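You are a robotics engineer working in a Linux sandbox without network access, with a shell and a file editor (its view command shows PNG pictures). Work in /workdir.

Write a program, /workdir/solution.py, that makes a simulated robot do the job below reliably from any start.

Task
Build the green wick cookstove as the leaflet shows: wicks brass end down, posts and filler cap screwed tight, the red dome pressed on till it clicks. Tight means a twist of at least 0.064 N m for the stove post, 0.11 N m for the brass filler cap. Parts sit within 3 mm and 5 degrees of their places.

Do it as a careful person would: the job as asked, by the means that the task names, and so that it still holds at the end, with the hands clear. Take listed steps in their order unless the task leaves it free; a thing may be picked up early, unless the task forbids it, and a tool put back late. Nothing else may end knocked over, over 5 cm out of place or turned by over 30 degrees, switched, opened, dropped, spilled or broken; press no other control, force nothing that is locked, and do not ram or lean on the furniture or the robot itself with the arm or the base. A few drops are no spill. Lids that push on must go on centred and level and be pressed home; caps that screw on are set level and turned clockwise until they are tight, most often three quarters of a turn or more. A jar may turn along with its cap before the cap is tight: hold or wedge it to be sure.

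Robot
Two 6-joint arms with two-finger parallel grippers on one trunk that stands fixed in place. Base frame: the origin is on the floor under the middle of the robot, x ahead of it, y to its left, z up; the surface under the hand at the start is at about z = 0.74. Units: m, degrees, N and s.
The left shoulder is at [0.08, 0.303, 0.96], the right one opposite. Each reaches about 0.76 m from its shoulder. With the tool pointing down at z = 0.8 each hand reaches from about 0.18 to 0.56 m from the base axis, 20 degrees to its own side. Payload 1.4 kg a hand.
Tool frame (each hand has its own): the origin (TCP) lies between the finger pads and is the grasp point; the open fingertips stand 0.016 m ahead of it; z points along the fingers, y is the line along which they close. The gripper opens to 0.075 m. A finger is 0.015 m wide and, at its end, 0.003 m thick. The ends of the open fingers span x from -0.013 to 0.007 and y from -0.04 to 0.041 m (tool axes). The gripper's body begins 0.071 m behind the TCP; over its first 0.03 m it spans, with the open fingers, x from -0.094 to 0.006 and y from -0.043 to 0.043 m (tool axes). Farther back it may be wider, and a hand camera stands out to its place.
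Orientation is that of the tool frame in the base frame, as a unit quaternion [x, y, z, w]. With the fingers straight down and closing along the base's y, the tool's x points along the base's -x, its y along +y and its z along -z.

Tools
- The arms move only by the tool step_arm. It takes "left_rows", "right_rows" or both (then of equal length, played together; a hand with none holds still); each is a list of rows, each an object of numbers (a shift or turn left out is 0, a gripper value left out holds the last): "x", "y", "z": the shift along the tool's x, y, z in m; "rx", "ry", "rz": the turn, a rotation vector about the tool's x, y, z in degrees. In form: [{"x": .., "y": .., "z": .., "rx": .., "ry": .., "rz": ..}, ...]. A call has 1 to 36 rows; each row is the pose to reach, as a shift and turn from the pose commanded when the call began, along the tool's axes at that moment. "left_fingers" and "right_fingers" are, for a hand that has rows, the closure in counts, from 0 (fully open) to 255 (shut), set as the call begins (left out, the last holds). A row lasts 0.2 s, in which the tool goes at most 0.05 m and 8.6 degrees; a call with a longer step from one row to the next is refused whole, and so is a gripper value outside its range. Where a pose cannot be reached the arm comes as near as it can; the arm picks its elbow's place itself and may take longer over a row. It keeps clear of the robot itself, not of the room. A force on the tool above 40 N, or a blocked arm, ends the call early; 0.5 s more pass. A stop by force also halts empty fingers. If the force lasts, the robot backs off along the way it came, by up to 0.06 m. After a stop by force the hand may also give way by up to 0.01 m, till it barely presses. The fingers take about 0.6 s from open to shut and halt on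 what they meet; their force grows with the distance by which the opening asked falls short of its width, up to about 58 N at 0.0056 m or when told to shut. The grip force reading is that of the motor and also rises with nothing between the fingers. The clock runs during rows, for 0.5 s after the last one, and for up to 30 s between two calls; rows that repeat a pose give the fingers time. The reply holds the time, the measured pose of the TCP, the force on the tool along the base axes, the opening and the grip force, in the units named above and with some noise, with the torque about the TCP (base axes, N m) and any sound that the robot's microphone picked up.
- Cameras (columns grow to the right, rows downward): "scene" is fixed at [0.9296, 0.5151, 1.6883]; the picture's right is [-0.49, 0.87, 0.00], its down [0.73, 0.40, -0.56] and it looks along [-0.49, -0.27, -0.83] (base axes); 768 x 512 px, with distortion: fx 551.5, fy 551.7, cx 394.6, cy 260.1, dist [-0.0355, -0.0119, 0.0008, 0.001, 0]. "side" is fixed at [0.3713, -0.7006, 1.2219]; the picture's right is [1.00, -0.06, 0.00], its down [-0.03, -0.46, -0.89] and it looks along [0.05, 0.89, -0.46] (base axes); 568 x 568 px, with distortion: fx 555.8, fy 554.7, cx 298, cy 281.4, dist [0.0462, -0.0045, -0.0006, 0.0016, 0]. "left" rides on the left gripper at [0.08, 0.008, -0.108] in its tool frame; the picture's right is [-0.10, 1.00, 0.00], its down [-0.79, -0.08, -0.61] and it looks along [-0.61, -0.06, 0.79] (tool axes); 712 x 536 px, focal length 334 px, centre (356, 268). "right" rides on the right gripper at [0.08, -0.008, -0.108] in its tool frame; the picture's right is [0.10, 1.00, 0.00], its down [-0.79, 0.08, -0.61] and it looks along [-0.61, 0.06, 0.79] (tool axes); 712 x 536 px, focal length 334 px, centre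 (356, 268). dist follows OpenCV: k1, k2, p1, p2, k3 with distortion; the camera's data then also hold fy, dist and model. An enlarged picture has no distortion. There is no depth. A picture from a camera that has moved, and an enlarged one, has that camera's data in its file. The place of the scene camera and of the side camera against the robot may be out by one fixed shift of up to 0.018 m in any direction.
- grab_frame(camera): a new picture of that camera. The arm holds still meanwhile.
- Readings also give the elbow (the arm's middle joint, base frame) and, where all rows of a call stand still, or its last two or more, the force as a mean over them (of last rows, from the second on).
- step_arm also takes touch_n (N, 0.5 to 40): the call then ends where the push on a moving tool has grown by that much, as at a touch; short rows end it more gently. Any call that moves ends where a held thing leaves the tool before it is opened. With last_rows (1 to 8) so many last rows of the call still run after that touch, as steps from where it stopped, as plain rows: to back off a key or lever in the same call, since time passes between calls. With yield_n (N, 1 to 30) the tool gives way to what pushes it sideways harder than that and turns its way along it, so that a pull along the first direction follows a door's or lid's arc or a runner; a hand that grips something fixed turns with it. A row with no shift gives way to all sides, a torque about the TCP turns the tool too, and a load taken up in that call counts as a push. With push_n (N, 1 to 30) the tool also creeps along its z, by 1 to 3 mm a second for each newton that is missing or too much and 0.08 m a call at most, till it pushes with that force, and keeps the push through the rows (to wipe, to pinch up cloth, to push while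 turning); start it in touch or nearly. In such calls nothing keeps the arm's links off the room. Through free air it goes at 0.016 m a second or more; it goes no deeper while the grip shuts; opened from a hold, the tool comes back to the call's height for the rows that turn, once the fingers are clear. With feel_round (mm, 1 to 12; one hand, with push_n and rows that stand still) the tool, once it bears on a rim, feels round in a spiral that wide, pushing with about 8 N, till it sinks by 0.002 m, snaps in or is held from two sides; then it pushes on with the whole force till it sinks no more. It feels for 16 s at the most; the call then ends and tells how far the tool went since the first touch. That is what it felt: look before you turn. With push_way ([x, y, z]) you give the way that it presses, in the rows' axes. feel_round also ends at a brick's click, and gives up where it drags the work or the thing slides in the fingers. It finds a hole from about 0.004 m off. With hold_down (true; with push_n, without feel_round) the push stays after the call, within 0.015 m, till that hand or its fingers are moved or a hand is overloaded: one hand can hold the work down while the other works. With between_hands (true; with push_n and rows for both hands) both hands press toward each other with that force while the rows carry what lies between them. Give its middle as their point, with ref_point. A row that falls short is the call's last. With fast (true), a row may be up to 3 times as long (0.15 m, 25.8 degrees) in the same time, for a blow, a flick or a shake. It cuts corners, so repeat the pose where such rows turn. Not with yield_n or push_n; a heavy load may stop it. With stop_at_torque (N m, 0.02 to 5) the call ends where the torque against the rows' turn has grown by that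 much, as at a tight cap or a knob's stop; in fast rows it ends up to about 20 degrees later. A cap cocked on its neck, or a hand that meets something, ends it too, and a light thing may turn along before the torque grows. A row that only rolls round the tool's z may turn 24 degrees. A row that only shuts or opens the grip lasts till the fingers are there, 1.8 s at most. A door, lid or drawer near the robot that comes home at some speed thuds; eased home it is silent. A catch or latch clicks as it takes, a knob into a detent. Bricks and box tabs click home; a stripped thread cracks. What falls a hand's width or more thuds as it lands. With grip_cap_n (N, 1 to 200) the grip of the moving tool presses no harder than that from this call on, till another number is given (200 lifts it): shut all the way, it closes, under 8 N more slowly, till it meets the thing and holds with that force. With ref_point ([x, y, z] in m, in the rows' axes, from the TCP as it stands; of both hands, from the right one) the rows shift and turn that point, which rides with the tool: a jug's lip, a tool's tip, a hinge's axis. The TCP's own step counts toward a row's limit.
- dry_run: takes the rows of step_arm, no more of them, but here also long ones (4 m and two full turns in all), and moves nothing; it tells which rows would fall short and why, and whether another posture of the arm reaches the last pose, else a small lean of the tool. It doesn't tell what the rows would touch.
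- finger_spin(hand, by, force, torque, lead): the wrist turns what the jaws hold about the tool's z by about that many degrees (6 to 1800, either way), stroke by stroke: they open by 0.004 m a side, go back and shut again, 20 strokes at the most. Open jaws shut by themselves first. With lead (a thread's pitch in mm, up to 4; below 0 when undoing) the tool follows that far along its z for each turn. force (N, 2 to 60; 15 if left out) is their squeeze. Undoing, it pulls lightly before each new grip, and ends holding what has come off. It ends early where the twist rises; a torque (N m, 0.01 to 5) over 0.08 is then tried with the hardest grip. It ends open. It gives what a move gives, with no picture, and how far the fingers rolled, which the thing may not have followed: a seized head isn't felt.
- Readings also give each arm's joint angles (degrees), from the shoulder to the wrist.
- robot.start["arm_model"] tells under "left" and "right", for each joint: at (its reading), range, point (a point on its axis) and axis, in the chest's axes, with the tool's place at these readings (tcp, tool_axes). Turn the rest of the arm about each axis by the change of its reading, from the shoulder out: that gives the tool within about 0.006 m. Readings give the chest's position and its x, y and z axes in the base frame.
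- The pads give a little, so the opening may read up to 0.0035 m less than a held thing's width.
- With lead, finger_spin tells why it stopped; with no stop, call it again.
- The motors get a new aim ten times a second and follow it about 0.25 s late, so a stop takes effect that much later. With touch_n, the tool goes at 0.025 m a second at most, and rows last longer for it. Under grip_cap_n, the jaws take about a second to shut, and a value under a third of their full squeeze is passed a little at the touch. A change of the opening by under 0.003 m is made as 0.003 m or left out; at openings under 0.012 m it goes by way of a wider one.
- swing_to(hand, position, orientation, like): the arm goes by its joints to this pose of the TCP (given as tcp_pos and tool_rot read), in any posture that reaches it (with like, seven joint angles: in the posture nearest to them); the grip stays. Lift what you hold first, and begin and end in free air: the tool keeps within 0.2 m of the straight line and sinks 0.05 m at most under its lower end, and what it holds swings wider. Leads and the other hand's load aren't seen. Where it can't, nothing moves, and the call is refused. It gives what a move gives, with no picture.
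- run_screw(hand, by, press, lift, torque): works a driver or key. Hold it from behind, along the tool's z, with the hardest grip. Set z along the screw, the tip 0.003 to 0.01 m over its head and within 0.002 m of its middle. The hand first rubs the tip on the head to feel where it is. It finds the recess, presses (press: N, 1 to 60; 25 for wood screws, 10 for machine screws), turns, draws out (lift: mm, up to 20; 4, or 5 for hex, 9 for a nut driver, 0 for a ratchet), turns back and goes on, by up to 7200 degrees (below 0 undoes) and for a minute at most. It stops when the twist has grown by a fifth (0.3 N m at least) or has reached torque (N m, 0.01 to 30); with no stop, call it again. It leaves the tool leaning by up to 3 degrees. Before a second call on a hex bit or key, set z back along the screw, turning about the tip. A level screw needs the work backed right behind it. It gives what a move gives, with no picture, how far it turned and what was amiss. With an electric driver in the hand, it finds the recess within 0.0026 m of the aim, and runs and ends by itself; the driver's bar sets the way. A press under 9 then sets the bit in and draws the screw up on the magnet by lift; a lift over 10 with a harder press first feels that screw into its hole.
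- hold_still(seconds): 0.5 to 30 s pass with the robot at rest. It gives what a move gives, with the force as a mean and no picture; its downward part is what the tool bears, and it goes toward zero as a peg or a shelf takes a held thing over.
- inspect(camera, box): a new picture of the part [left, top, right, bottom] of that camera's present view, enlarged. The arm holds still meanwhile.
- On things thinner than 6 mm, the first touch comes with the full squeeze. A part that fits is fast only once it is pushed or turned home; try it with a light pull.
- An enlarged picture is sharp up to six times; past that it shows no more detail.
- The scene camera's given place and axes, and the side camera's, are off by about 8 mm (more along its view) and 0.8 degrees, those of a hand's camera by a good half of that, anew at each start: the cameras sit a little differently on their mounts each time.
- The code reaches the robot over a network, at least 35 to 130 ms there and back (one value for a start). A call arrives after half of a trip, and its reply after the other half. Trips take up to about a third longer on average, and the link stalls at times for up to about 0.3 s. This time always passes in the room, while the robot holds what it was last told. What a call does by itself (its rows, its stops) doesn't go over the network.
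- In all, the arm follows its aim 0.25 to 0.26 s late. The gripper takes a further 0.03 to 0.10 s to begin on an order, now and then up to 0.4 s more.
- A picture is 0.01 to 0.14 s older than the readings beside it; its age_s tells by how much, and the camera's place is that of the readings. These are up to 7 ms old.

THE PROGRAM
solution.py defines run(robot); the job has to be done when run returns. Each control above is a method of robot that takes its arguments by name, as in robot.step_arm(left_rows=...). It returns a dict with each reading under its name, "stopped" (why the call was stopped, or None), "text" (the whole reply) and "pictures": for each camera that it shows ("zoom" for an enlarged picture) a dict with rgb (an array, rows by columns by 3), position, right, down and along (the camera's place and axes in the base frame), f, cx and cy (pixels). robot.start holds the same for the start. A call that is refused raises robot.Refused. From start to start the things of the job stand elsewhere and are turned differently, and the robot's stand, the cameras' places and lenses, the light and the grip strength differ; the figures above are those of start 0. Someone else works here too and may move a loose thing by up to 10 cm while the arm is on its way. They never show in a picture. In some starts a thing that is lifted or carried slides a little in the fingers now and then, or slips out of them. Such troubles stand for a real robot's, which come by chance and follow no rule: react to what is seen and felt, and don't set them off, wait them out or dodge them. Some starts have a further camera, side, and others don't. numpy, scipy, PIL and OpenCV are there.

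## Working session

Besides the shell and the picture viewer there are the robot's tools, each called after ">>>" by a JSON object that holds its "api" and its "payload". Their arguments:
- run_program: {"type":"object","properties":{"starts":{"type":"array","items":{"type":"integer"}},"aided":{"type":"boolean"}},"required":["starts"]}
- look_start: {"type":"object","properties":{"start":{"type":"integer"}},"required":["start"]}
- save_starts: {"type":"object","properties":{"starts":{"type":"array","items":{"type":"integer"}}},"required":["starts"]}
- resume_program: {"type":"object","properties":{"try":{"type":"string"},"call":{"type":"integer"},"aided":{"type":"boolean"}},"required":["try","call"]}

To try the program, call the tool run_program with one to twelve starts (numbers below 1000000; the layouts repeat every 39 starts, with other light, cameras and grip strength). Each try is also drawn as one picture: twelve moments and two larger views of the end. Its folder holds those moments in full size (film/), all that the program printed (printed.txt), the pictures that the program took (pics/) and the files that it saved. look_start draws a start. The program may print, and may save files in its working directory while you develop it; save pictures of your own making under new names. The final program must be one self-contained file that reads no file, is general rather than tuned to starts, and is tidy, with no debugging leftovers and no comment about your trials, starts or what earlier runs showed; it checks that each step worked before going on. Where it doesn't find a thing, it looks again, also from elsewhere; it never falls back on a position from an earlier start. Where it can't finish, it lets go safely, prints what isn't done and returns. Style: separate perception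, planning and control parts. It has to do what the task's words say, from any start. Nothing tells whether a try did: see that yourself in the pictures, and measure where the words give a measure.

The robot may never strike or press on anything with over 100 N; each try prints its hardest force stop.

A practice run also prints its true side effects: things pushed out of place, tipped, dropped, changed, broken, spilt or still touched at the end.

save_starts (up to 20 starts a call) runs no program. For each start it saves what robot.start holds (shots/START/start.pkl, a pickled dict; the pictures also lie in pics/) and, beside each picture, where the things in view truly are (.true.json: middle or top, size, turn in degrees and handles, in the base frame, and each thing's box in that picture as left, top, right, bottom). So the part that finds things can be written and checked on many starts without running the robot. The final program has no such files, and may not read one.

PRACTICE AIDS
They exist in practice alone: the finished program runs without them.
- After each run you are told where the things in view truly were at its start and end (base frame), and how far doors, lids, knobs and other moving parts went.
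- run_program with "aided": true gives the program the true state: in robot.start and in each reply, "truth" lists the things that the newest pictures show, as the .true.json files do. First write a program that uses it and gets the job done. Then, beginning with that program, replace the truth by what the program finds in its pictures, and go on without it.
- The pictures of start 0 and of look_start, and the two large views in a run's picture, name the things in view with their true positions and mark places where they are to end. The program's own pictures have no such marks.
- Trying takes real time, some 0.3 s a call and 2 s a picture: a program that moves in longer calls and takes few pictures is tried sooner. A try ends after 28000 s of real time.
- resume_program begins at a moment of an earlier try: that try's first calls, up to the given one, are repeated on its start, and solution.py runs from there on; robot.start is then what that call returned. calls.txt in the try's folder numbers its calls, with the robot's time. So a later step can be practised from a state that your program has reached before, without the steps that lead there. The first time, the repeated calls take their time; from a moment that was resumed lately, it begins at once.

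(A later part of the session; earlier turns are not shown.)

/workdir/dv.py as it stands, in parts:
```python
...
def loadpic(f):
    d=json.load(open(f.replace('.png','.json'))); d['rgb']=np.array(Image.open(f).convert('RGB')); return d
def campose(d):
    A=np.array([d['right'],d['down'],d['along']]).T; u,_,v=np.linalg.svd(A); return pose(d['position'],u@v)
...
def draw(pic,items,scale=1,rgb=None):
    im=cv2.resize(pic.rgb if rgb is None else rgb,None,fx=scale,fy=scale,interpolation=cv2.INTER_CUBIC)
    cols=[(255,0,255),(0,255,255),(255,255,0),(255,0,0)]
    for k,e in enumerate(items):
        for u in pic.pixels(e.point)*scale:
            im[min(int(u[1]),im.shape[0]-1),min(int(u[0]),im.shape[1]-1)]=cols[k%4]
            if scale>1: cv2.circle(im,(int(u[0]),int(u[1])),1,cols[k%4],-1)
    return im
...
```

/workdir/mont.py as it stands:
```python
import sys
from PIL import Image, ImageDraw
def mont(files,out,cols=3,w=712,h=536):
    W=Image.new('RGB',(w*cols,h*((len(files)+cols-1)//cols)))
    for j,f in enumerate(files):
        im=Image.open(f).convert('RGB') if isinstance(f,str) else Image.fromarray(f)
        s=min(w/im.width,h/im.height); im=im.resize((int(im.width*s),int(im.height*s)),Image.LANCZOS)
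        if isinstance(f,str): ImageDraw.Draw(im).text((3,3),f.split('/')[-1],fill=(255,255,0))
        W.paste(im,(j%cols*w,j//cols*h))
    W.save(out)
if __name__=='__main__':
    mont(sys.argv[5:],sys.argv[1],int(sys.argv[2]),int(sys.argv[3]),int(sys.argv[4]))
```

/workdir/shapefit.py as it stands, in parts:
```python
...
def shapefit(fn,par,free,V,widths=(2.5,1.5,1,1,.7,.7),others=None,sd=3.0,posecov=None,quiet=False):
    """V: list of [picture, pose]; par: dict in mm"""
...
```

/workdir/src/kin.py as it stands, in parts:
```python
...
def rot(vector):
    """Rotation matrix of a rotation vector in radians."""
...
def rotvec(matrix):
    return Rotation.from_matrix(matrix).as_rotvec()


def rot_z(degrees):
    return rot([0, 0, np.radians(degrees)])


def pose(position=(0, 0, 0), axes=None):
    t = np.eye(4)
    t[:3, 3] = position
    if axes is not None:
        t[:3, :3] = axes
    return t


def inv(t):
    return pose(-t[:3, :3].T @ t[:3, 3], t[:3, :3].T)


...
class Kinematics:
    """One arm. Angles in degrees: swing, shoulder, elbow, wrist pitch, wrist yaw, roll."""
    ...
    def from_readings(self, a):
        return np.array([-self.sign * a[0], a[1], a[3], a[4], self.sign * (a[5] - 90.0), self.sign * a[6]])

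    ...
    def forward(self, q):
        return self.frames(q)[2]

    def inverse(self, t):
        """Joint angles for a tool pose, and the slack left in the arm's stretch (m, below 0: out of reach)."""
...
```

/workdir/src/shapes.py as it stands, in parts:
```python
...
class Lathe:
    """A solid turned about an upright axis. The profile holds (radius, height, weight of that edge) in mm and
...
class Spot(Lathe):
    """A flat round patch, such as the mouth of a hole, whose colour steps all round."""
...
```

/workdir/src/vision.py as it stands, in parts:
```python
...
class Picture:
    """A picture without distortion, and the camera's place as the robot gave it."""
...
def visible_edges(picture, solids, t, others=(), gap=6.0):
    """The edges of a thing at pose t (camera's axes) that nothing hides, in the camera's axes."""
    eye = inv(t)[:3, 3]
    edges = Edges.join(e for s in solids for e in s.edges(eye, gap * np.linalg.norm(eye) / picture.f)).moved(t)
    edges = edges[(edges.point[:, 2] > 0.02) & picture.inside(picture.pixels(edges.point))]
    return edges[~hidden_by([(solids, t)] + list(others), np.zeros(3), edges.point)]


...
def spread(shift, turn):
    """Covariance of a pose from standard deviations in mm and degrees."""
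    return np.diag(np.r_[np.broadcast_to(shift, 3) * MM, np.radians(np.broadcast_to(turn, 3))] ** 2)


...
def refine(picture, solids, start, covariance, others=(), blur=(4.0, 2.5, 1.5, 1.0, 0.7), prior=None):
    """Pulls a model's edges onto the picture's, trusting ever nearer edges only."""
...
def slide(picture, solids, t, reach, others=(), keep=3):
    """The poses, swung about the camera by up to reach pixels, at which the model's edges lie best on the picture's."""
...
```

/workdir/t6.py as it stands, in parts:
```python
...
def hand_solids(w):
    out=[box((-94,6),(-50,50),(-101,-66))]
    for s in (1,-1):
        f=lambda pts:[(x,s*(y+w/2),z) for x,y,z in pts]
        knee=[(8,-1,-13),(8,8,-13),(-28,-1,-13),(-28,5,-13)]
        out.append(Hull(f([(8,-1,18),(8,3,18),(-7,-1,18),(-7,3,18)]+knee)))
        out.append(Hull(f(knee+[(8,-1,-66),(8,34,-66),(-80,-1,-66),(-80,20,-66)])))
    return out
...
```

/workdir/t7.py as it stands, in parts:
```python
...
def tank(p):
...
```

View /workdir/v/a.png

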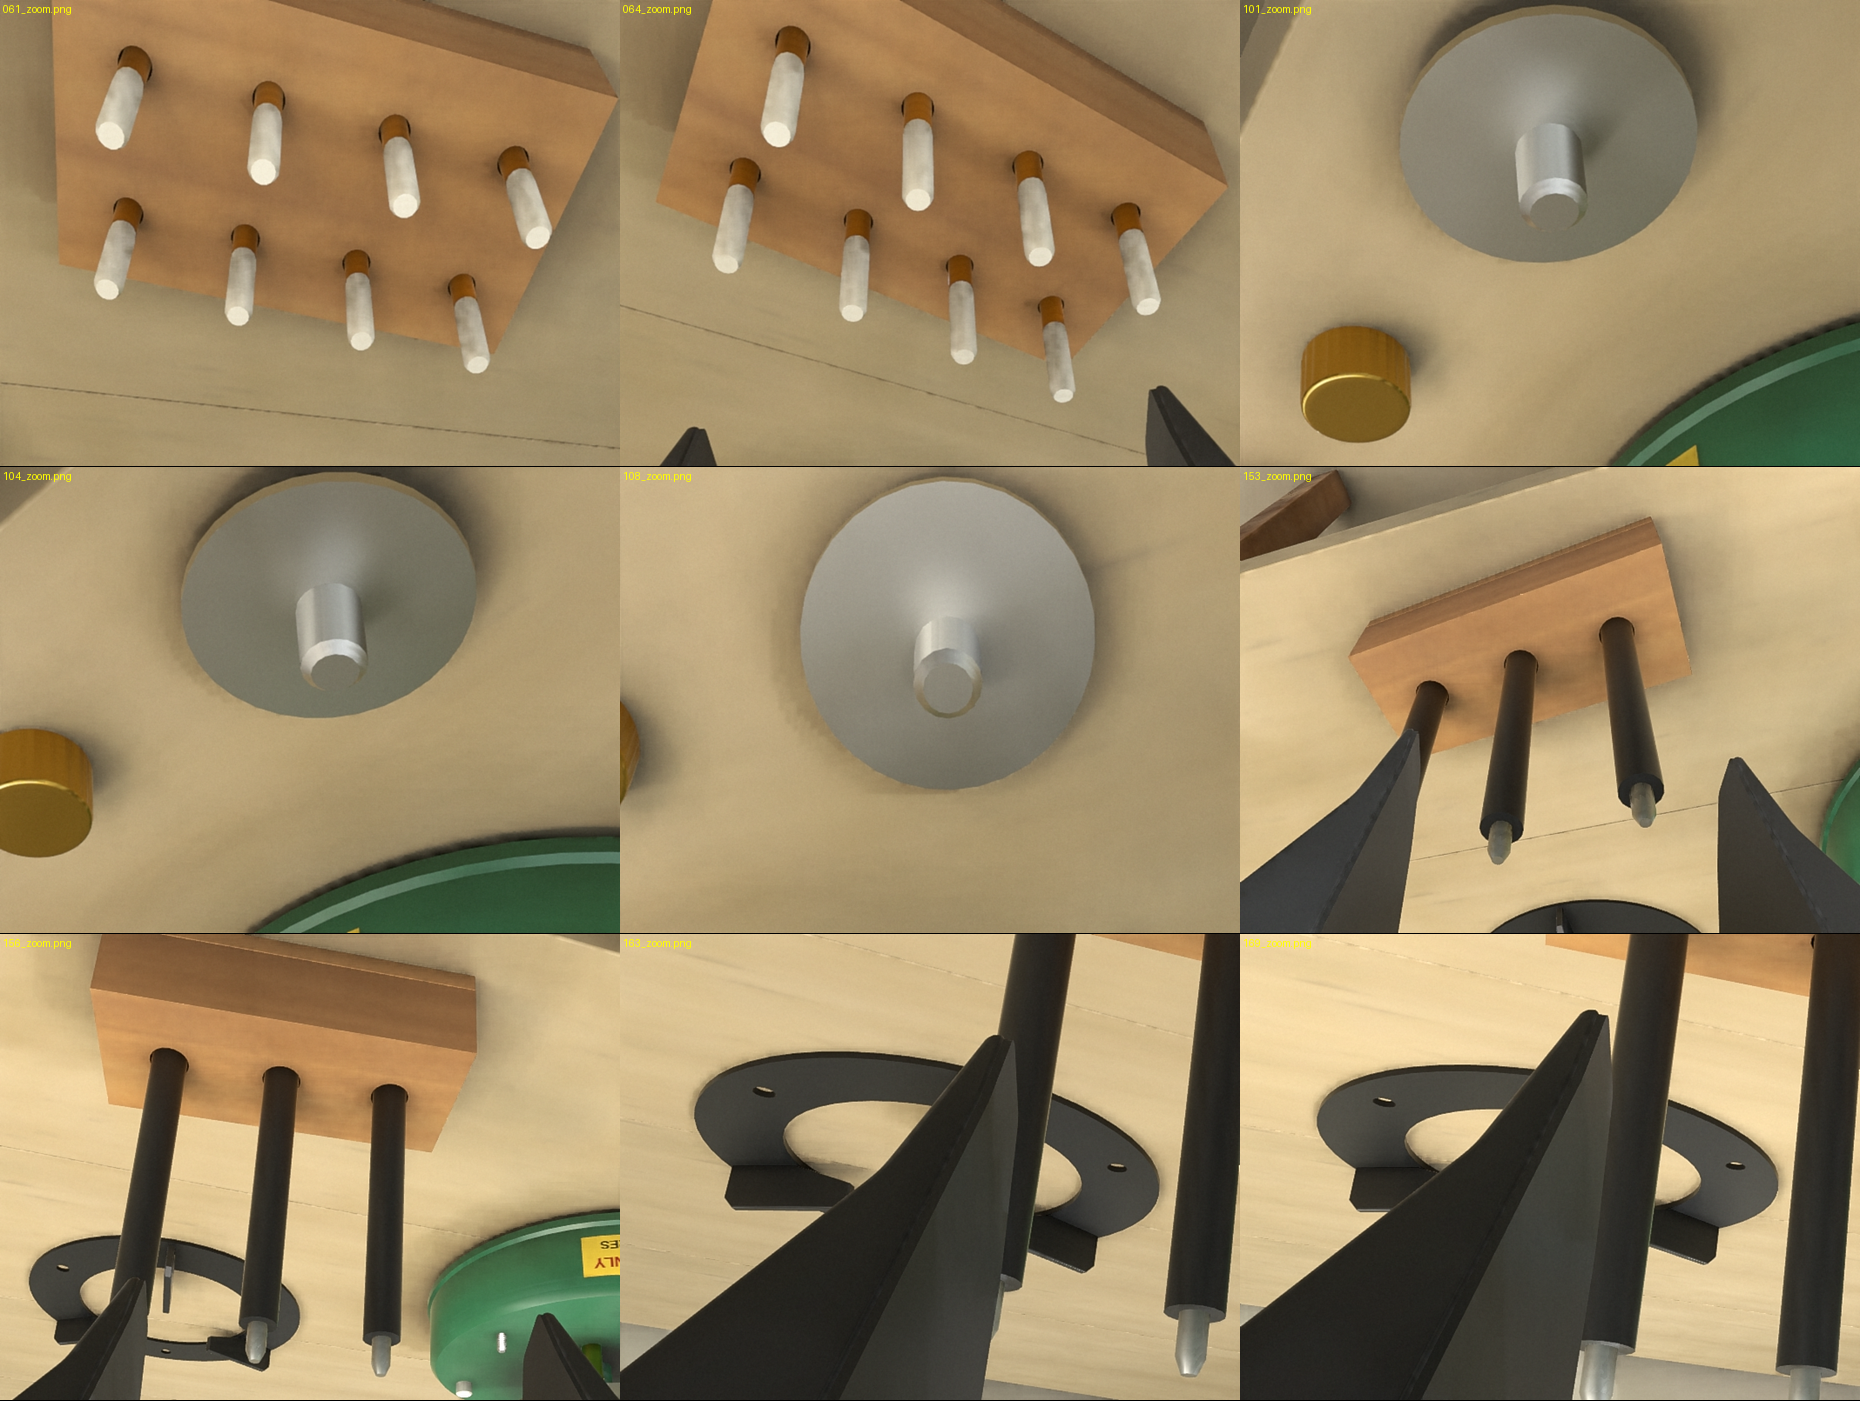

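```bash
cd /workdir; P=runs/005_start0/pics; python mont.py v/a.png 3 520 392 $P/071_zoom.png $P/075_zoom.png $P/081_zoom.png $P/085_zoom.png $P/091_zoom.png $P/094_zoom.png; cat shots/0/pics/*scene*.true.json | python -c "
import json,sys
d=json.load(sys.stdin)
for t in (d if isinstance(d,list) else d['things']): print(t)" | cut -c1-250
```

```text
{'name': 'green stove tank', 'centre': [0.509, 0.112, 0.792], 'size': [0.228, 0.228, 0.104], 'yaw': -79.0, 'tilt': 0, 'foot_top_z': [0.74, 0.844], 'box': [271, 224, 389, 336]}
{'name': 'stove wick', 'centre': [0.33, 0.43, 0.783], 'size': [0.008, 0.008, 0.07], 'yaw': -95.0, 'tilt': 0, 'foot_top_z': [0.748, 0.818], 'box': [515, 258, 522, 272]}
{'name': 'stove wick', 'centre': [0.327, 0.395, 0.783], 'size': [0.008, 0.008, 0.07], 'yaw': -95.0, 'tilt': 0, 'foot_top_z': [0.748, 0.818], 'box': [498, 249, 505, 264]}
{'name': 'stove wick', 'centre': [0.324, 0.359, 0.783], 'size': [0.008, 0.008, 0.07], 'yaw': -95.0, 'tilt': 0, 'foot_top_z': [0.748, 0.818], 'box': [482, 240, 489, 256]}
{'name': 'stove wick', 'centre': [0.32, 0.323, 0.783], 'size': [0.008, 0.008, 0.07], 'yaw': -95.0, 'tilt': 0, 'foot_top_z': [0.748, 0.818], 'box': [467, 232, 473, 247]}
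{'name': 'stove wick', 'centre': [0.37, 0.427, 0.783], 'size': [0.008, 0.008, 0.07], 'yaw': -95.0, 'tilt': 0, 'foot_top_z': [0.748, 0.818], 'box': [505, 272, 513, 287]}
{'name': 'stove wick', 'centre': [0.367, 0.391, 0.783], 'size': [0.008, 0.008, 0.07], 'yaw': -95.0, 'tilt': 0, 'foot_top_z': [0.748, 0.818], 'box': [489, 264, 496, 278]}
{'name': 'stove wick', 'centre': [0.364, 0.355, 0.783], 'size': [0.008, 0.008, 0.07], 'yaw': -95.0, 'tilt': 0, 'foot_top_z': [0.748, 0.818], 'box': [473, 255, 479, 270]}
{'name': 'stove wick', 'centre': [0.36, 0.319, 0.783], 'size': [0.008, 0.008, 0.07], 'yaw': -95.0, 'tilt': 0, 'foot_top_z': [0.748, 0.818], 'box': [456, 246, 462, 262]}
{'name': 'inner burner sleeve', 'centre': [0.35, 0.645, 0.772], 'size': [0.058, 0.058, 0.065], 'yaw': -65.0, 'tilt': 0, 'foot_top_z': [0.74, 0.805], 'box': [601, 303, 644, 347]}
{'name': 'outer burner sleeve', 'centre': [0.496, 0.637, 0.78], 'size': [0.093, 0.093, 0.08], 'yaw': 54.0, 'tilt': 0, 'foot_top_z': [0.74, 0.82], 'box': [562, 355, 631, 423]}
{'name': 'green heat shield', 'centre': [0.583, 0.427, 0.787], 'size': [0.12, 0.12, 0.095], 'yaw': -147.0, 'tilt': 0, 'foot_top_z': [0.74, 0.835], 'box': [426, 333, 501, 419]}
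{'name': 'flame spreader', 'centre': [0.315, 0.193, 0.754], 'size': [0.062, 0.062, 0.028], 'yaw': -15.0, 'tilt': 0, 'foot_top_z': [0.74, 0.768], 'box': [398, 215, 427, 239]}
{'name': 'black pot ring', 'centre': [0.633, -0.182, 0.752], 'size': [0.21, 0.208, 0.025], 'yaw': -89.0, 'tilt': 0, 'foot_top_z': [0.74, 0.765], 'box': [126, 230, 231, 318]}
{'name': 'stove post', 'centre': [0.316, -0.103, 0.826], 'size': [0.014, 0.014, 0.156], 'yaw': -85.0, 'tilt': 0, 'foot_top_z': [0.748, 0.904], 'box': [282, 128, 297, 174]}
{'name': 'stove post', 'centre': [0.32, -0.147, 0.826], 'size': [0.014, 0.014, 0.156], 'yaw': -85.0, 'tilt': 0, 'foot_top_z': [0.748, 0.904], 'box': [263, 123, 280, 168]}
```

View /workdir/v/a.png

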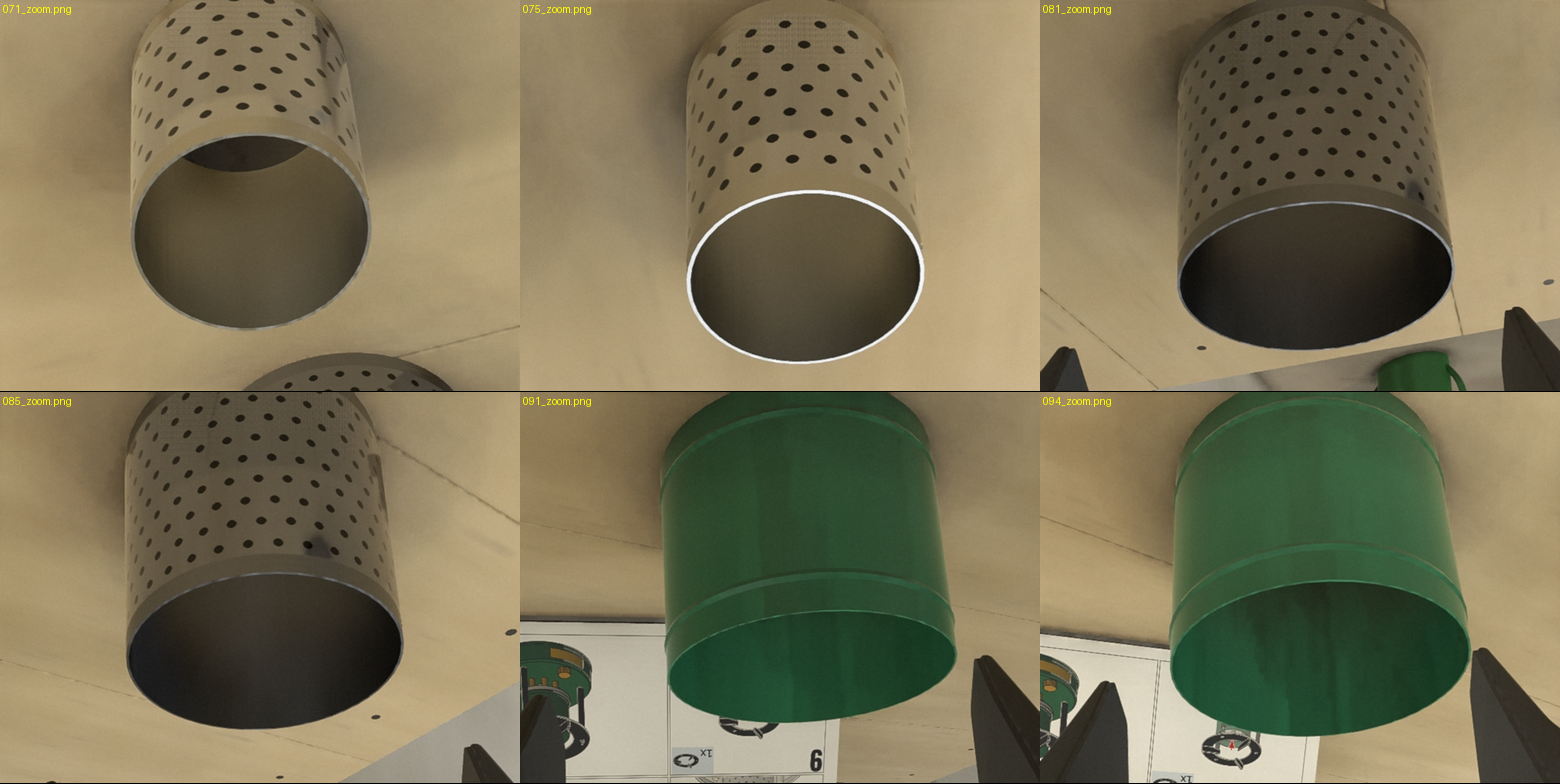

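```bash
cd /workdir; cat > t11.py <<'E'
from shapefit import *
from t6 import hand_solids
PV=pickle.load(open('v/partviews.pkl','rb')); H=hand_solids(75)
def P(p): return type('P',(),p)
def getV(name,T,fn,par,reach=12,sel=None):
    V=[]
    for f,C,M in (PV[name] if sel is None else sel):
        p=Picture(loadpic(f)); oth=[(H,inv(M))]; t=inv(C)@T; S=fn(par)
        k=p.f/334
        c=[refine(p,S,s,spread(3,.4),oth,blur=(3*k**.5,2*k**.5,1.5,1)) for s in slide(p,S,t,reach*k,oth,keep=2)]
        if not c: continue
        b=max(c,key=lambda f:f.score); V.append([p,b.pose,oth,C])
    return V
def show(V,fn,par,out='v/a.png',cols=3,w=520,h=392):
    mont([draw(v[0],[visible_edges(v[0],fn(par),v[1],v[2],gap=5)],1) for v in V],out,cols,w,h)
def world(V):
    for v in V: T=v[3]@v[1]; print((T[:3,3]*1e3).round(1),np.degrees(rotvec(T[:3,:3])).round(1))
def wicks(p):
    p=P(p); s=[box((-p.lx,p.lx),(-p.ly,p.ly),(0,p.h),crease=1)]
    for x in (-1.5,-.5,.5,1.5):
        for y in (-.5,.5):
            at=(x*p.dx,y*p.dy)
            s+=[Lathe([(0,p.h,0),(p.rf,p.h,0),(p.rf,p.f,.5),(0,p.f,0)],ANY,at),Lathe([(0,p.f,0),(p.r,p.f,0),(p.r,78-p.c,-1),(p.rt,78,1),(0,78,0)],WHITE,at),Spot(p.hole,p.h,ANY,at,.5)]
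    return s
def spreader(p):
    p=P(p); return [Lathe([(0,p.z0,0),(p.r,p.z0,1),(p.r,p.z1,1),(p.k,p.z1,.5),(p.k,p.z2,1),(p.kt,28,1),(0,28,0)])]
def cap(p):
    p=P(p); return [Lathe([(0,0,0),(p.r,0,1),(p.r,p.h-1,-1),(p.r-1,p.h,1),(0,p.h,0)],BRASS)]
def posts(p):
    p=P(p); s=[box((-p.lx,p.lx),(-p.ly,p.ly),(0,p.h),crease=1)]
    for x in (-1,0,1):
        at=(x*p.dx,0)
        s+=[Lathe([(0,p.h,0),(p.r,p.h,1),(p.r,p.z1,1),(0,p.z1,0)],DARK,at),Lathe([(0,p.z1,0),(p.pin,p.z1,.5),(p.pin,p.z2,-1),(p.pt,164,1),(0,164,0)],ANY,at)]
    return s
def tube(p):
    p=P(p); return [Lathe([(p.ri,0,1),(p.r,0,1),(p.r,p.h,1),(p.ri,p.h,1),(p.ri,0,1)])]
if __name__=='__main__':
    Z=lambda V:[v for v in V if v[0].f>400]; cov=spread(3,.3); ims=[]
    def go(name,T,fn,par,free,reach=12):
        V=getV(name,T,fn,par,reach); par=shapefit(fn,par,free,V,widths=(8,6,4,3,2,1.5,1,.7,.7),posecov=cov); world(V[1::2])
        v=Z(V)[0]; ims.append(draw(v[0],[visible_edges(v[0],fn(par),v[1],v[2],gap=5)],1)); return par
    go('stove wick',pose([.345,.375,.74],rot_z(-95)),wicks,dict(lx=72,ly=38,h=40,dx=36,dy=40,rf=3.8,f=50,r=3.8,c=2,rt=3,hole=4.3),'lx ly h dx dy rf f r c rt hole'.split())
    go('flame spreader',pose([.315,.193,.74]),spreader,dict(z0=6,z1=8,r=31,k=6.5,z2=26,kt=4.7),'z0 z1 r k z2 kt'.split())
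    go('stove post',pose([.320,-.147,.74],rot_z(-85)),posts,dict(lx=70,ly=25,h=40,dx=45,r=7,z1=150,pin=3,z2=159,pt=1.5),'lx ly h dx r z1 pin z2 pt'.split())
    go('inner burner sleeve',pose([.35,.645,.74]),tube,dict(r=29,ri=28,h=65),'r ri h'.split())
    go('outer burner sleeve',pose([.496,.637,.74]),tube,dict(r=46.5,ri=45.5,h=80),'r ri h'.split())
    go('green heat shield',pose([.583,.427,.74]),tube,dict(r=59.5,ri=58.5,h=95),'r ri h'.split())
    mont(ims,'v/a.png',3,620,467)
E
time python t11.py
```

```text
score 0.838 {'lx': (75.14, 0.12), 'ly': (42.04, 0.08), 'h': (35.8, 0.05), 'dx': (36.07, 0.06), 'dy': (40.01, 0.07), 'rf': (3.66, 0.02), 'f': (47.74, 0.09), 'r': (3.9, 0.01), 'c': (2.32, 0.06), 'rt': (3.07, 0.02), 'hole': (4.45, 0.03)}
[348.8 374.5 737.6] [ -0.1   0.7 -95.7]
[349.5 373.9 737.6] [ -0.    0.7 -95.8]
[348.6 372.6 736.9] [ -0.1   0.4 -95.7]
score 0.627 {'z0': (8.13, 0.12), 'z1': (9.49, 0.12), 'r': (31.0, 0.13), 'k': (6.87, 0.03), 'z2': (25.86, 0.08), 'kt': (4.93, 0.04)}
[317.7 191.1 737.5] [-0.5 -0.2  0.1]
[315.5 192.3 737.8] [-0.2 -0.2 -0.1]
[318.1 191.5 737.8] [ 0.1 -0.5 -0.1]
score 0.817 {'lx': (75.19, 0.06), 'ly': (31.23, 0.05), 'h': (33.9, 0.05), 'dx': (46.95, 0.04), 'r': (7.06, 0.01), 'z1': (149.07, 0.07), 'pin': (3.6, 0.04), 'z2': (159.52, 0.25), 'pt': (1.54, 0.06)}
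[ 324.9 -151.2  733.4] [ -0.4   0.2 -84.9]
[ 332.3 -146.9  736.6] [ -0.3  -0.1 -85.1]
[ 332.9 -145.2  738.1] [ -0.3  -0.1 -85.4]
score 0.615 {'r': (28.51, 0.1), 'ri': (28.21, 0.1), 'h': (64.85, 0.23)}
[356.4 643.6 736.7] [0.8 1.6 0.1]
[354.3 646.3 738.3] [-0.3  0.7 -0.6]
[356.8 645.8 735.7] [-0.3  1.3 -0.5]
score 0.761 {'r': (46.05, 0.17), 'ri': (45.86, 0.17), 'h': (81.03, 0.3)}
[502.3 638.6 737.6] [ 0.3  0.3 -1.2]
[503.9 636.1 737.9] [ 0.3  0.6 -0.9]
[503.1 637.2 737. ] [ 0.4  0.7 -0.4]
score 0.803 {'r': (59.35, 0.03), 'ri': (59.28, 0.05), 'h': (95.56, 0.09)}
[588.9 427.2 736.9] [ 0.2  0.4 -0.4]
[588.8 426.7 737.4] [ 0.2  0.6 -0.6]
[589.1 423.7 737.1] [0.5 0.4 0.1]
real	0m12.613s
user	0m12.630s
sys	0m0.283s
```

View /workdir/v/a.png

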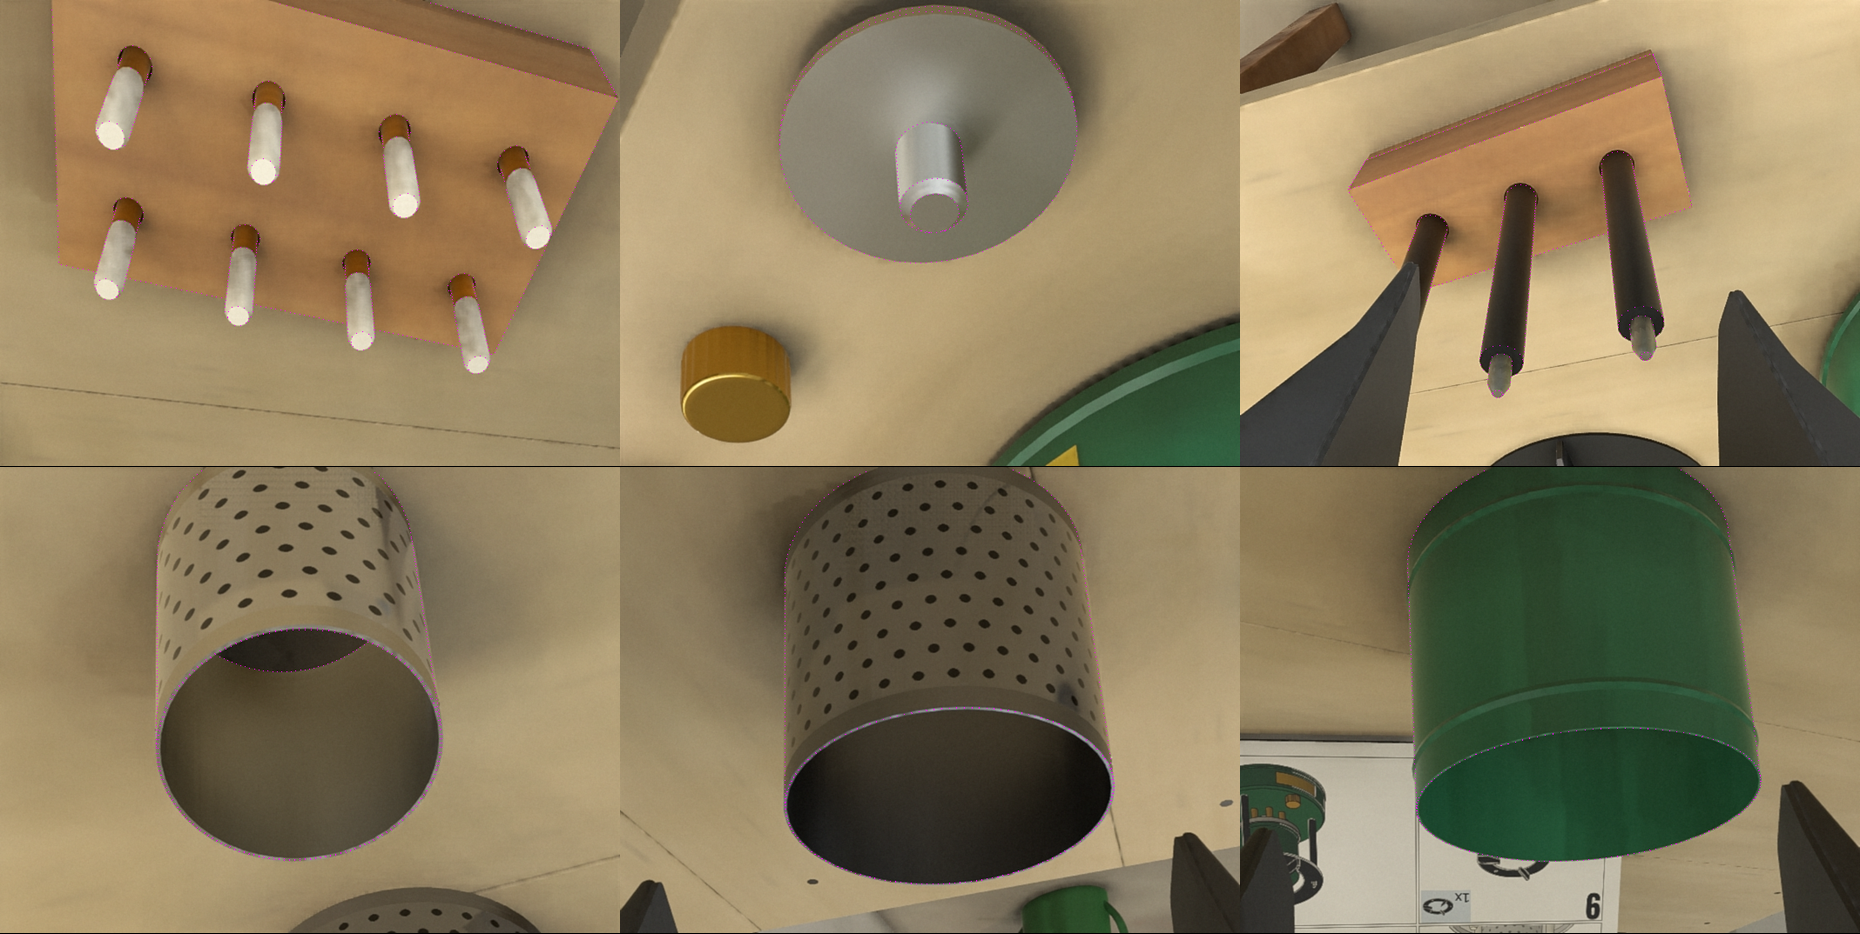

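```bash
cd /workdir; cat t8.py | head -30; cat > t12.py <<'E'
from t11 import *
from t7 import tank
par,out=pickle.load(open('v/survey2.pkl','rb')); U=np.r_[[1e3]*3,[57.3]*3]
S=tank(par)
for o in out[:34:4]:
    p=Picture(loadpic(o['file'])); f=refine(p,S,o['pose'],spread(15,4),[(H,inv(o['M']))])
    print(((f.pose[:3,3]-o['pose'][:3,3])*1e3).round(2),np.linalg.norm(o['pose'][:3,3]).round(3),f.score.round(2))
for (f,C,M),o in list(zip(PV['tank'],out))[::4]:
    T=C@o['pose'];print((T[:3,3]*1e3).round(1),np.degrees(rotvec(T[:3,:3])).round(1))
E
python t12.py
```

```text
from shapefit import *
from t6 import hand_solids
from t7 import tank
par=pickle.load(open('v/tankpar.pkl','rb'))
k=.9935
for n in par:
    if n in('lip0','lip1','lip2','sh0','sh1','sh2','t0','t1','fl','b1','b2','tt','s0','s1','s2','p1','p2','n1','n2'): par[n]=104-(104-par[n])*k
    else: par[n]*=k
print({n:round(float(v),2) for n,v in par.items()})
_,out=pickle.load(open('v/survey.pkl','rb')); H=hand_solids(75); S=tank(par)
for o in out:
    t=o['pose'].copy(); t[:3,3]=apply(t,[0,0,.104])*k-t[:3,2]*.104
    f=refine(Picture(loadpic(o['file'])),S,t,spread(15,4),[(H,inv(o['M']))],blur=(1.5,1,.7,.6,.6)); o['pose']=f.pose; o['info']=f.information
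print(np.sqrt(np.diag(np.linalg.inv(out[0]['info'])))*[1e3,1e3,1e3,57,57,57])
pickle.dump((par,out),open('v/survey2.pkl','wb'))
[0.   0.   0.09] 0.407 0.75
[0.   0.01 0.03] 0.335 0.74
[-0.03 -0.01  0.05] 0.383 0.75
[-0.01 -0.01  0.07] 0.376 0.75
[ 0.01  0.01 -0.02] 0.351 0.75
[-0.01 -0.   -0.  ] 0.299 0.87
[-0.01 -0.01  0.07] 0.319 0.82
[ 0.01  0.   -0.04] 0.333 0.77
[ 0.01 -0.01 -0.05] 0.371 0.79
[511.1 110.1 739.7] [ -0.1  -0.  -78.9]
[511.4 110.4 739.7] [ -0.1  -0.  -78.5]
[511.3 110.2 739.9] [ -0.   -0.1 -79. ]
[511.7 111.  739.7] [ -0.    0.  -78.9]
[511.2 111.  739.7] [ -0.1  -0.  -78.5]
[512.  110.6 740.9] [  0.1   0.  -78.9]
[511.2 111.5 740.3] [ -0.    0.1 -78.8]
[511.  111.2 739.6] [  0.1   0.  -78.8]
[511.8 110.2 740.7] [  0.    0.1 -79. ]
```

```bash
cd /workdir
cat > t13.py <<'E'
from dv import *
rows=[]
for run in ('runs/005_start0','runs/006_start14','runs/006_start20'):
    log=pickle.load(open(run+'/log.pkl','rb'))
    st=pickle.load(open('shots/%s/start.pkl'%run.split('start')[1],'rb'))
    K={s:Kinematics(s) for s in('left','right')}
    M={s:inv(K[s].forward(K[s].from_readings(st['arm_model'][s]['at'])))@campose(st['pictures'][s]) for s in K}
    rd=lambda r,s:pose(r[s+'_tcp_pos'],Rotation.from_quat(r[s+'_tool_rot']).as_matrix())
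    cmd={s:rd(st,s) for s in K}; pend=None
    for name,kw,r,p in log:
        if name=='step_arm':
            s='left' if 'left_rows' in kw else 'right'
            P=[cmd[s]]+[cmd[s]@pose([w['x'],w['y'],w['z']],rot(np.radians([w['rx'],w['ry'],w['rz']]))) for w in kw[s+'_rows']]
            Q=np.array([K[s].inverse(t)[0] for t in P]); cmd[s]=P[-1]; pend=(s,Q,r)
        if name=='grab_frame' and pend:
            s,Q,r=pend; pend=None
            q=K[s].inverse(campose(p[s])@inv(M[s]))[0]; q0=K[s].from_readings(r[s+'_joint angles'])
            rows.append((run,s,Q[-1],Q[-1]-Q[-3],q-Q[-1],q0-Q[-1]))
for run in ('runs/005_start0','runs/006_start14','runs/006_start20'):
  for s in ('left','right'):
    R=[r for r in rows if r[0]==run and r[1]==s]; V=np.array([r[3] for r in R]); E=np.array([r[4] for r in R])
    print(run,s,len(R))
    for j in range(6):
        a,b=E[V[:,j]>0,j],E[V[:,j]<0,j]; print('  j',j,'pos %.3f+-%.3f neg %.3f+-%.3f'%(a.mean(),a.std(),b.mean(),b.std()))
R=[r for r in rows if r[0]=='runs/005_start0' and r[1]=='left']
for r in R[:14]: print(r[3].round(1),r[4].round(2),r[5].round(2))
E
python t13.py
```

```text
runs/005_start0 left 37
  j 0 pos 0.074+-0.093 neg 0.071+-0.121
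  j 1 pos -0.179+-0.233 neg 0.104+-0.168
  j 2 pos -0.105+-0.260 neg 0.223+-0.390
  j 3 pos -0.350+-0.298 neg 0.372+-0.261
  j 4 pos -0.322+-0.143 neg 0.190+-0.130
  j 5 pos -0.219+-0.179 neg 0.348+-0.173
runs/005_start0 right 18
  j 0 pos 4.304+-13.073 neg 12.980+-22.597
  j 1 pos -14.597+-27.122 neg -8.045+-23.617
  j 2 pos 18.763+-20.184 neg 29.038+-28.358
  j 3 pos -13.827+-2.469 neg -10.189+-4.226
  j 4 pos -8.406+-13.076 neg -1.254+-5.029
  j 5 pos -10.866+-20.978 neg -5.619+-15.450
runs/006_start14 left 22
  j 0 pos 0.027+-0.072 neg 0.018+-0.065
  j 1 pos -0.366+-0.258 neg 0.003+-0.244
  j 2 pos 0.178+-0.383 neg 0.512+-0.515
  j 3 pos -0.492+-0.359 neg 0.212+-0.327
  j 4 pos -0.261+-0.098 neg 0.345+-0.098
  j 5 pos -0.275+-0.187 neg 0.254+-0.109
runs/006_start14 right 12
  j 0 pos 6.081+-0.112 neg 6.151+-0.065
  j 1 pos -0.482+-1.446 neg 1.043+-0.275
  j 2 pos 6.011+-0.000 neg 8.155+-2.431
  j 3 pos -8.558+-1.213 neg -6.692+-0.307
  j 4 pos -1.625+-0.165 neg -1.169+-0.101
  j 5 pos -1.092+-0.180 neg -0.437+-0.122
runs/006_start20 left 22
  j 0 pos -0.031+-0.061 neg -0.021+-0.067
  j 1 pos -0.362+-0.188 neg 0.140+-0.091
  j 2 pos 0.057+-0.261 neg 0.573+-0.372
  j 3 pos -0.536+-0.239 neg 0.180+-0.341
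  j 4 pos -0.275+-0.109 neg 0.369+-0.150
  j 5 pos -0.255+-0.142 neg 0.462+-0.155
runs/006_start20 right 12
  j 0 pos 6.505+-0.212 neg 6.613+-0.356
  j 1 pos -1.259+-2.571 neg 1.422+-1.527
  j 2 pos 6.681+-1.642 neg 10.817+-4.322
  j 3 pos -10.169+-2.527 neg -8.031+-1.274
  j 4 pos -1.747+-0.667 neg -1.011+-0.303
  j 5 pos -2.237+-0.446 neg -1.630+-0.207
[-1.4  3.6 -4.8 -0.1 -1.9 -4.6] [ 0.05  0.02 -0.11  0.19  0.28  0.45] [ 0.06  0.02 -0.12  0.28  0.18  0.38]
[  0.6  -1.1   9.3 -13.2  -3.1   2.4] [ 0.03  0.51 -0.74  0.97  0.26 -0.36] [ 0.02  0.43 -0.8   1.04  0.21 -0.31]
[ -1.4   7.2 -12.8   9.7   2.4  -5.1] [ 0.11 -0.12 -0.08 -0.03 -0.32  0.53] [ 0.13 -0.2   0.1  -0.03 -0.34  0.47]
[-2.1 -1.2  0.6  1.3  5.   7.7] [ 0.06  0.02  0.08 -0.4  -0.22 -0.32] [ 0.06  0.01  0.05 -0.42 -0.24 -0.33]
[-3.  -0.8  7.  -6.5  3.9  3.1] [ 0.08  0.25 -0.21  0.44 -0.32 -0.27] [ 0.12  0.2  -0.24  0.51 -0.29 -0.29]
[  1.4  10.3 -19.4  13.6  -1.9   5.5] [-0.01 -0.45  0.61 -0.48  0.2  -0.14] [ 0.06 -0.52  0.69 -0.49  0.26 -0.2 ]
[  1.4   5.1  -8.1   9.7  -1.2 -11.3] [-0.06 -0.49  0.79 -0.95  0.31  0.65] [-0.02 -0.58  0.85 -0.83  0.26  0.53]
[-4.3  3.2 -4.   7.1  6.5 11.2] [ 0.14 -0.02 -0.03 -0.28 -0.35 -0.31] [ 0.14 -0.08  0.02 -0.26 -0.38 -0.34]
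[  1.5   7.1 -11.7   8.9  -1.8  -6.5] [ 0.04  0.24 -0.55  0.22  0.26  0.36] [ 0.07  0.16 -0.45  0.22  0.19  0.34]
[ 1.   3.9 -5.2  4.1 -2.8 -8. ] [-0.04 -0.26  0.38 -0.65  0.43  0.31] [ 0.05 -0.4   0.6  -0.57  0.36  0.29]
[-1.3  1.5 -3.7  4.5  2.7  7.5] [ 0.03 -0.42  0.53 -0.66 -0.33 -0.17] [ 0.06 -0.4   0.5  -0.62 -0.34 -0.23]
[  2.9   2.6  -1.4   3.1  -4.2 -10.3] [ 0.18 -0.07 -0.09  0.04  0.09  0.25] [ 0.12 -0.08 -0.13  0.18  0.02  0.31]
[-3.4  4.5 -9.3  6.7  5.   6.4] [ 0.02 -0.51  0.59 -0.56 -0.16 -0.25] [ 0.02 -0.64  0.71 -0.57 -0.17 -0.28]
[-4.1 -3.   5.6 -4.1  6.5  7.1] [ 0.12 -0.09 -0.05  0.4  -0.41  0.05] [ 0.2  -0.17 -0.04  0.37 -0.45  0.07]
```

```bash
cd /workdir; python - <<'E'
from dv import *
log=pickle.load(open('runs/006_start14/log.pkl','rb'))
n=0
for name,kw,r,p in log:
    if name=='step_arm' and 'right_rows' in kw:
        print(len(kw['right_rows']),{k:round(v,3) for k,v in kw['right_rows'][-1].items()},r['stopped'],r['right_tcp_pos'],r['right_joint angles']); 
        if n in(2,3): print(r['text'][:900])
        n+=1
        if n>4: break
E
```

```text
2 {'x': 0.0, 'y': -0.0, 'z': -0.079, 'rx': 0.0, 'ry': 0.0, 'rz': 0.0} None [0.3082, -0.3781, 1.0322] [-14.8, 7.6, 0.0, 84.6, 87.7, 90.5, -14.6]
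4 {'x': -0.023, 'y': -0.001, 'z': -0.02, 'rx': 1.356, 'ry': -9.955, 'rz': 19.638} None [0.3291, -0.3793, 1.0524] [-16.6, 4.8, 0.0, 82.0, 83.5, 90.5, 3.0]
9 {'x': 0.11, 'y': -0.297, 'z': -0.04, 'rx': 10.419, 'ry': -0.0, 'rz': 59.088} None [0.1374, -0.6017, 1.0683] [-75.7, 12.2, 0.0, 69.5, 87.5, 89.8, -0.4]
clock: 4.7
left_tcp_pos: [0.1871, 0.5292, 0.9827]
left_tool_rot: [-0.002, 1.0, 0.004, -0.002]
left_wrist_force: [-0.4, 0.1, 1.1]
left_ft_torque: [0.01, 0.01, -0.01]
left_grip_width: 0.075
left_grasp_force: 0.1
left_joint angles: [-53.0, 2.8, 0.0, 101.2, 75.8, 90.4, -52.7]
left_elbow: [0.0799, 0.3258, 1.2241]
right_tcp_pos: [0.1374, -0.6017, 1.0683]
right_tool_rot: [0.607, 0.789, -0.056, 0.076]
right_wrist_force: [-0.9, 1.4, -1.5]
right_ft_torque: [-0.01, -0.01, -0.01]
right_grip_width: 0.075
right_grasp_force: 0.1
right_joint angles: [-75.7, 12.2, 0.0, 69.5, 87.5, 89.8, -0.4]
right_elbow: [0.0789, -0.3741, 1.2179]
right hand out of reach, approached as far as the arm can: row 9 (row 9: joint 4 at its end (1 is at the shoulder); short by 0.024 m and 4.0 degrees)
right joints allow a turn about the tool's z of: [120.0, -120.0]
chest position: [-0.0001, 0.0002, 0.9599]
chest axes: [[1.0, -0
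9 {'x': 0.2, 'y': 0.248, 'z': -0.015, 'rx': -10.419, 'ry': 0.0, 'rz': -59.088} None [0.3251, -0.3452, 1.0477] [-9.8, 1.7, 0.0, 86.4, 81.9, 91.1, 5.2]
clock: 53.6
left_tcp_pos: [0.2551, 0.5483, 1.0919]
left_tool_rot: [-0.413, 0.898, 0.017, 0.149]
left_wrist_force: [-0.7, -0.3, -0.7]
left_ft_torque: [-0.02, 0.03, -0.05]
left_grip_width: 0.075
left_grasp_force: 0.0
left_joint angles: [-54.8, 10.3, 0.0, 66.5, 87.3, 83.2, -4.4]
left_elbow: [0.0989, 0.3552, 1.22]
right_tcp_pos: [0.3251, -0.3452, 1.0477]
right_tool_rot: [0.131, 0.988, -0.013, 0.086]
right_wrist_force: [1.1, 0.0, 0.4]
right_ft_torque: [0.0, 0.01, 0.01]
right_grip_width: 0.075
right_grasp_force: 0.0
right_joint angles: [-9.8, 1.7, 0.0, 86.4, 81.9, 91.1, 5.2]
right_elbow: [0.0871, -0.3049, 1.2239]
right joints allow a turn about the tool's z of: [120.0, -130.0]
chest position: [-0.0001, 0.0002, 0.9599]
chest axes: [[1.0, 0.0, 0.0], [0.0, 1.0, 0.0], [0.0, 0.0, 1.0]]
15 {'x': -0.067, 'y': 0.504, 'z': 0.132, 'rx': -45.252, 'ry': -35.61, 'rz': -72.614} None [0.5476, 0.1109, 0.9288] [34.9, 55.1, 0.0, 48.5, 27.7, 64.3, -21.4]
```

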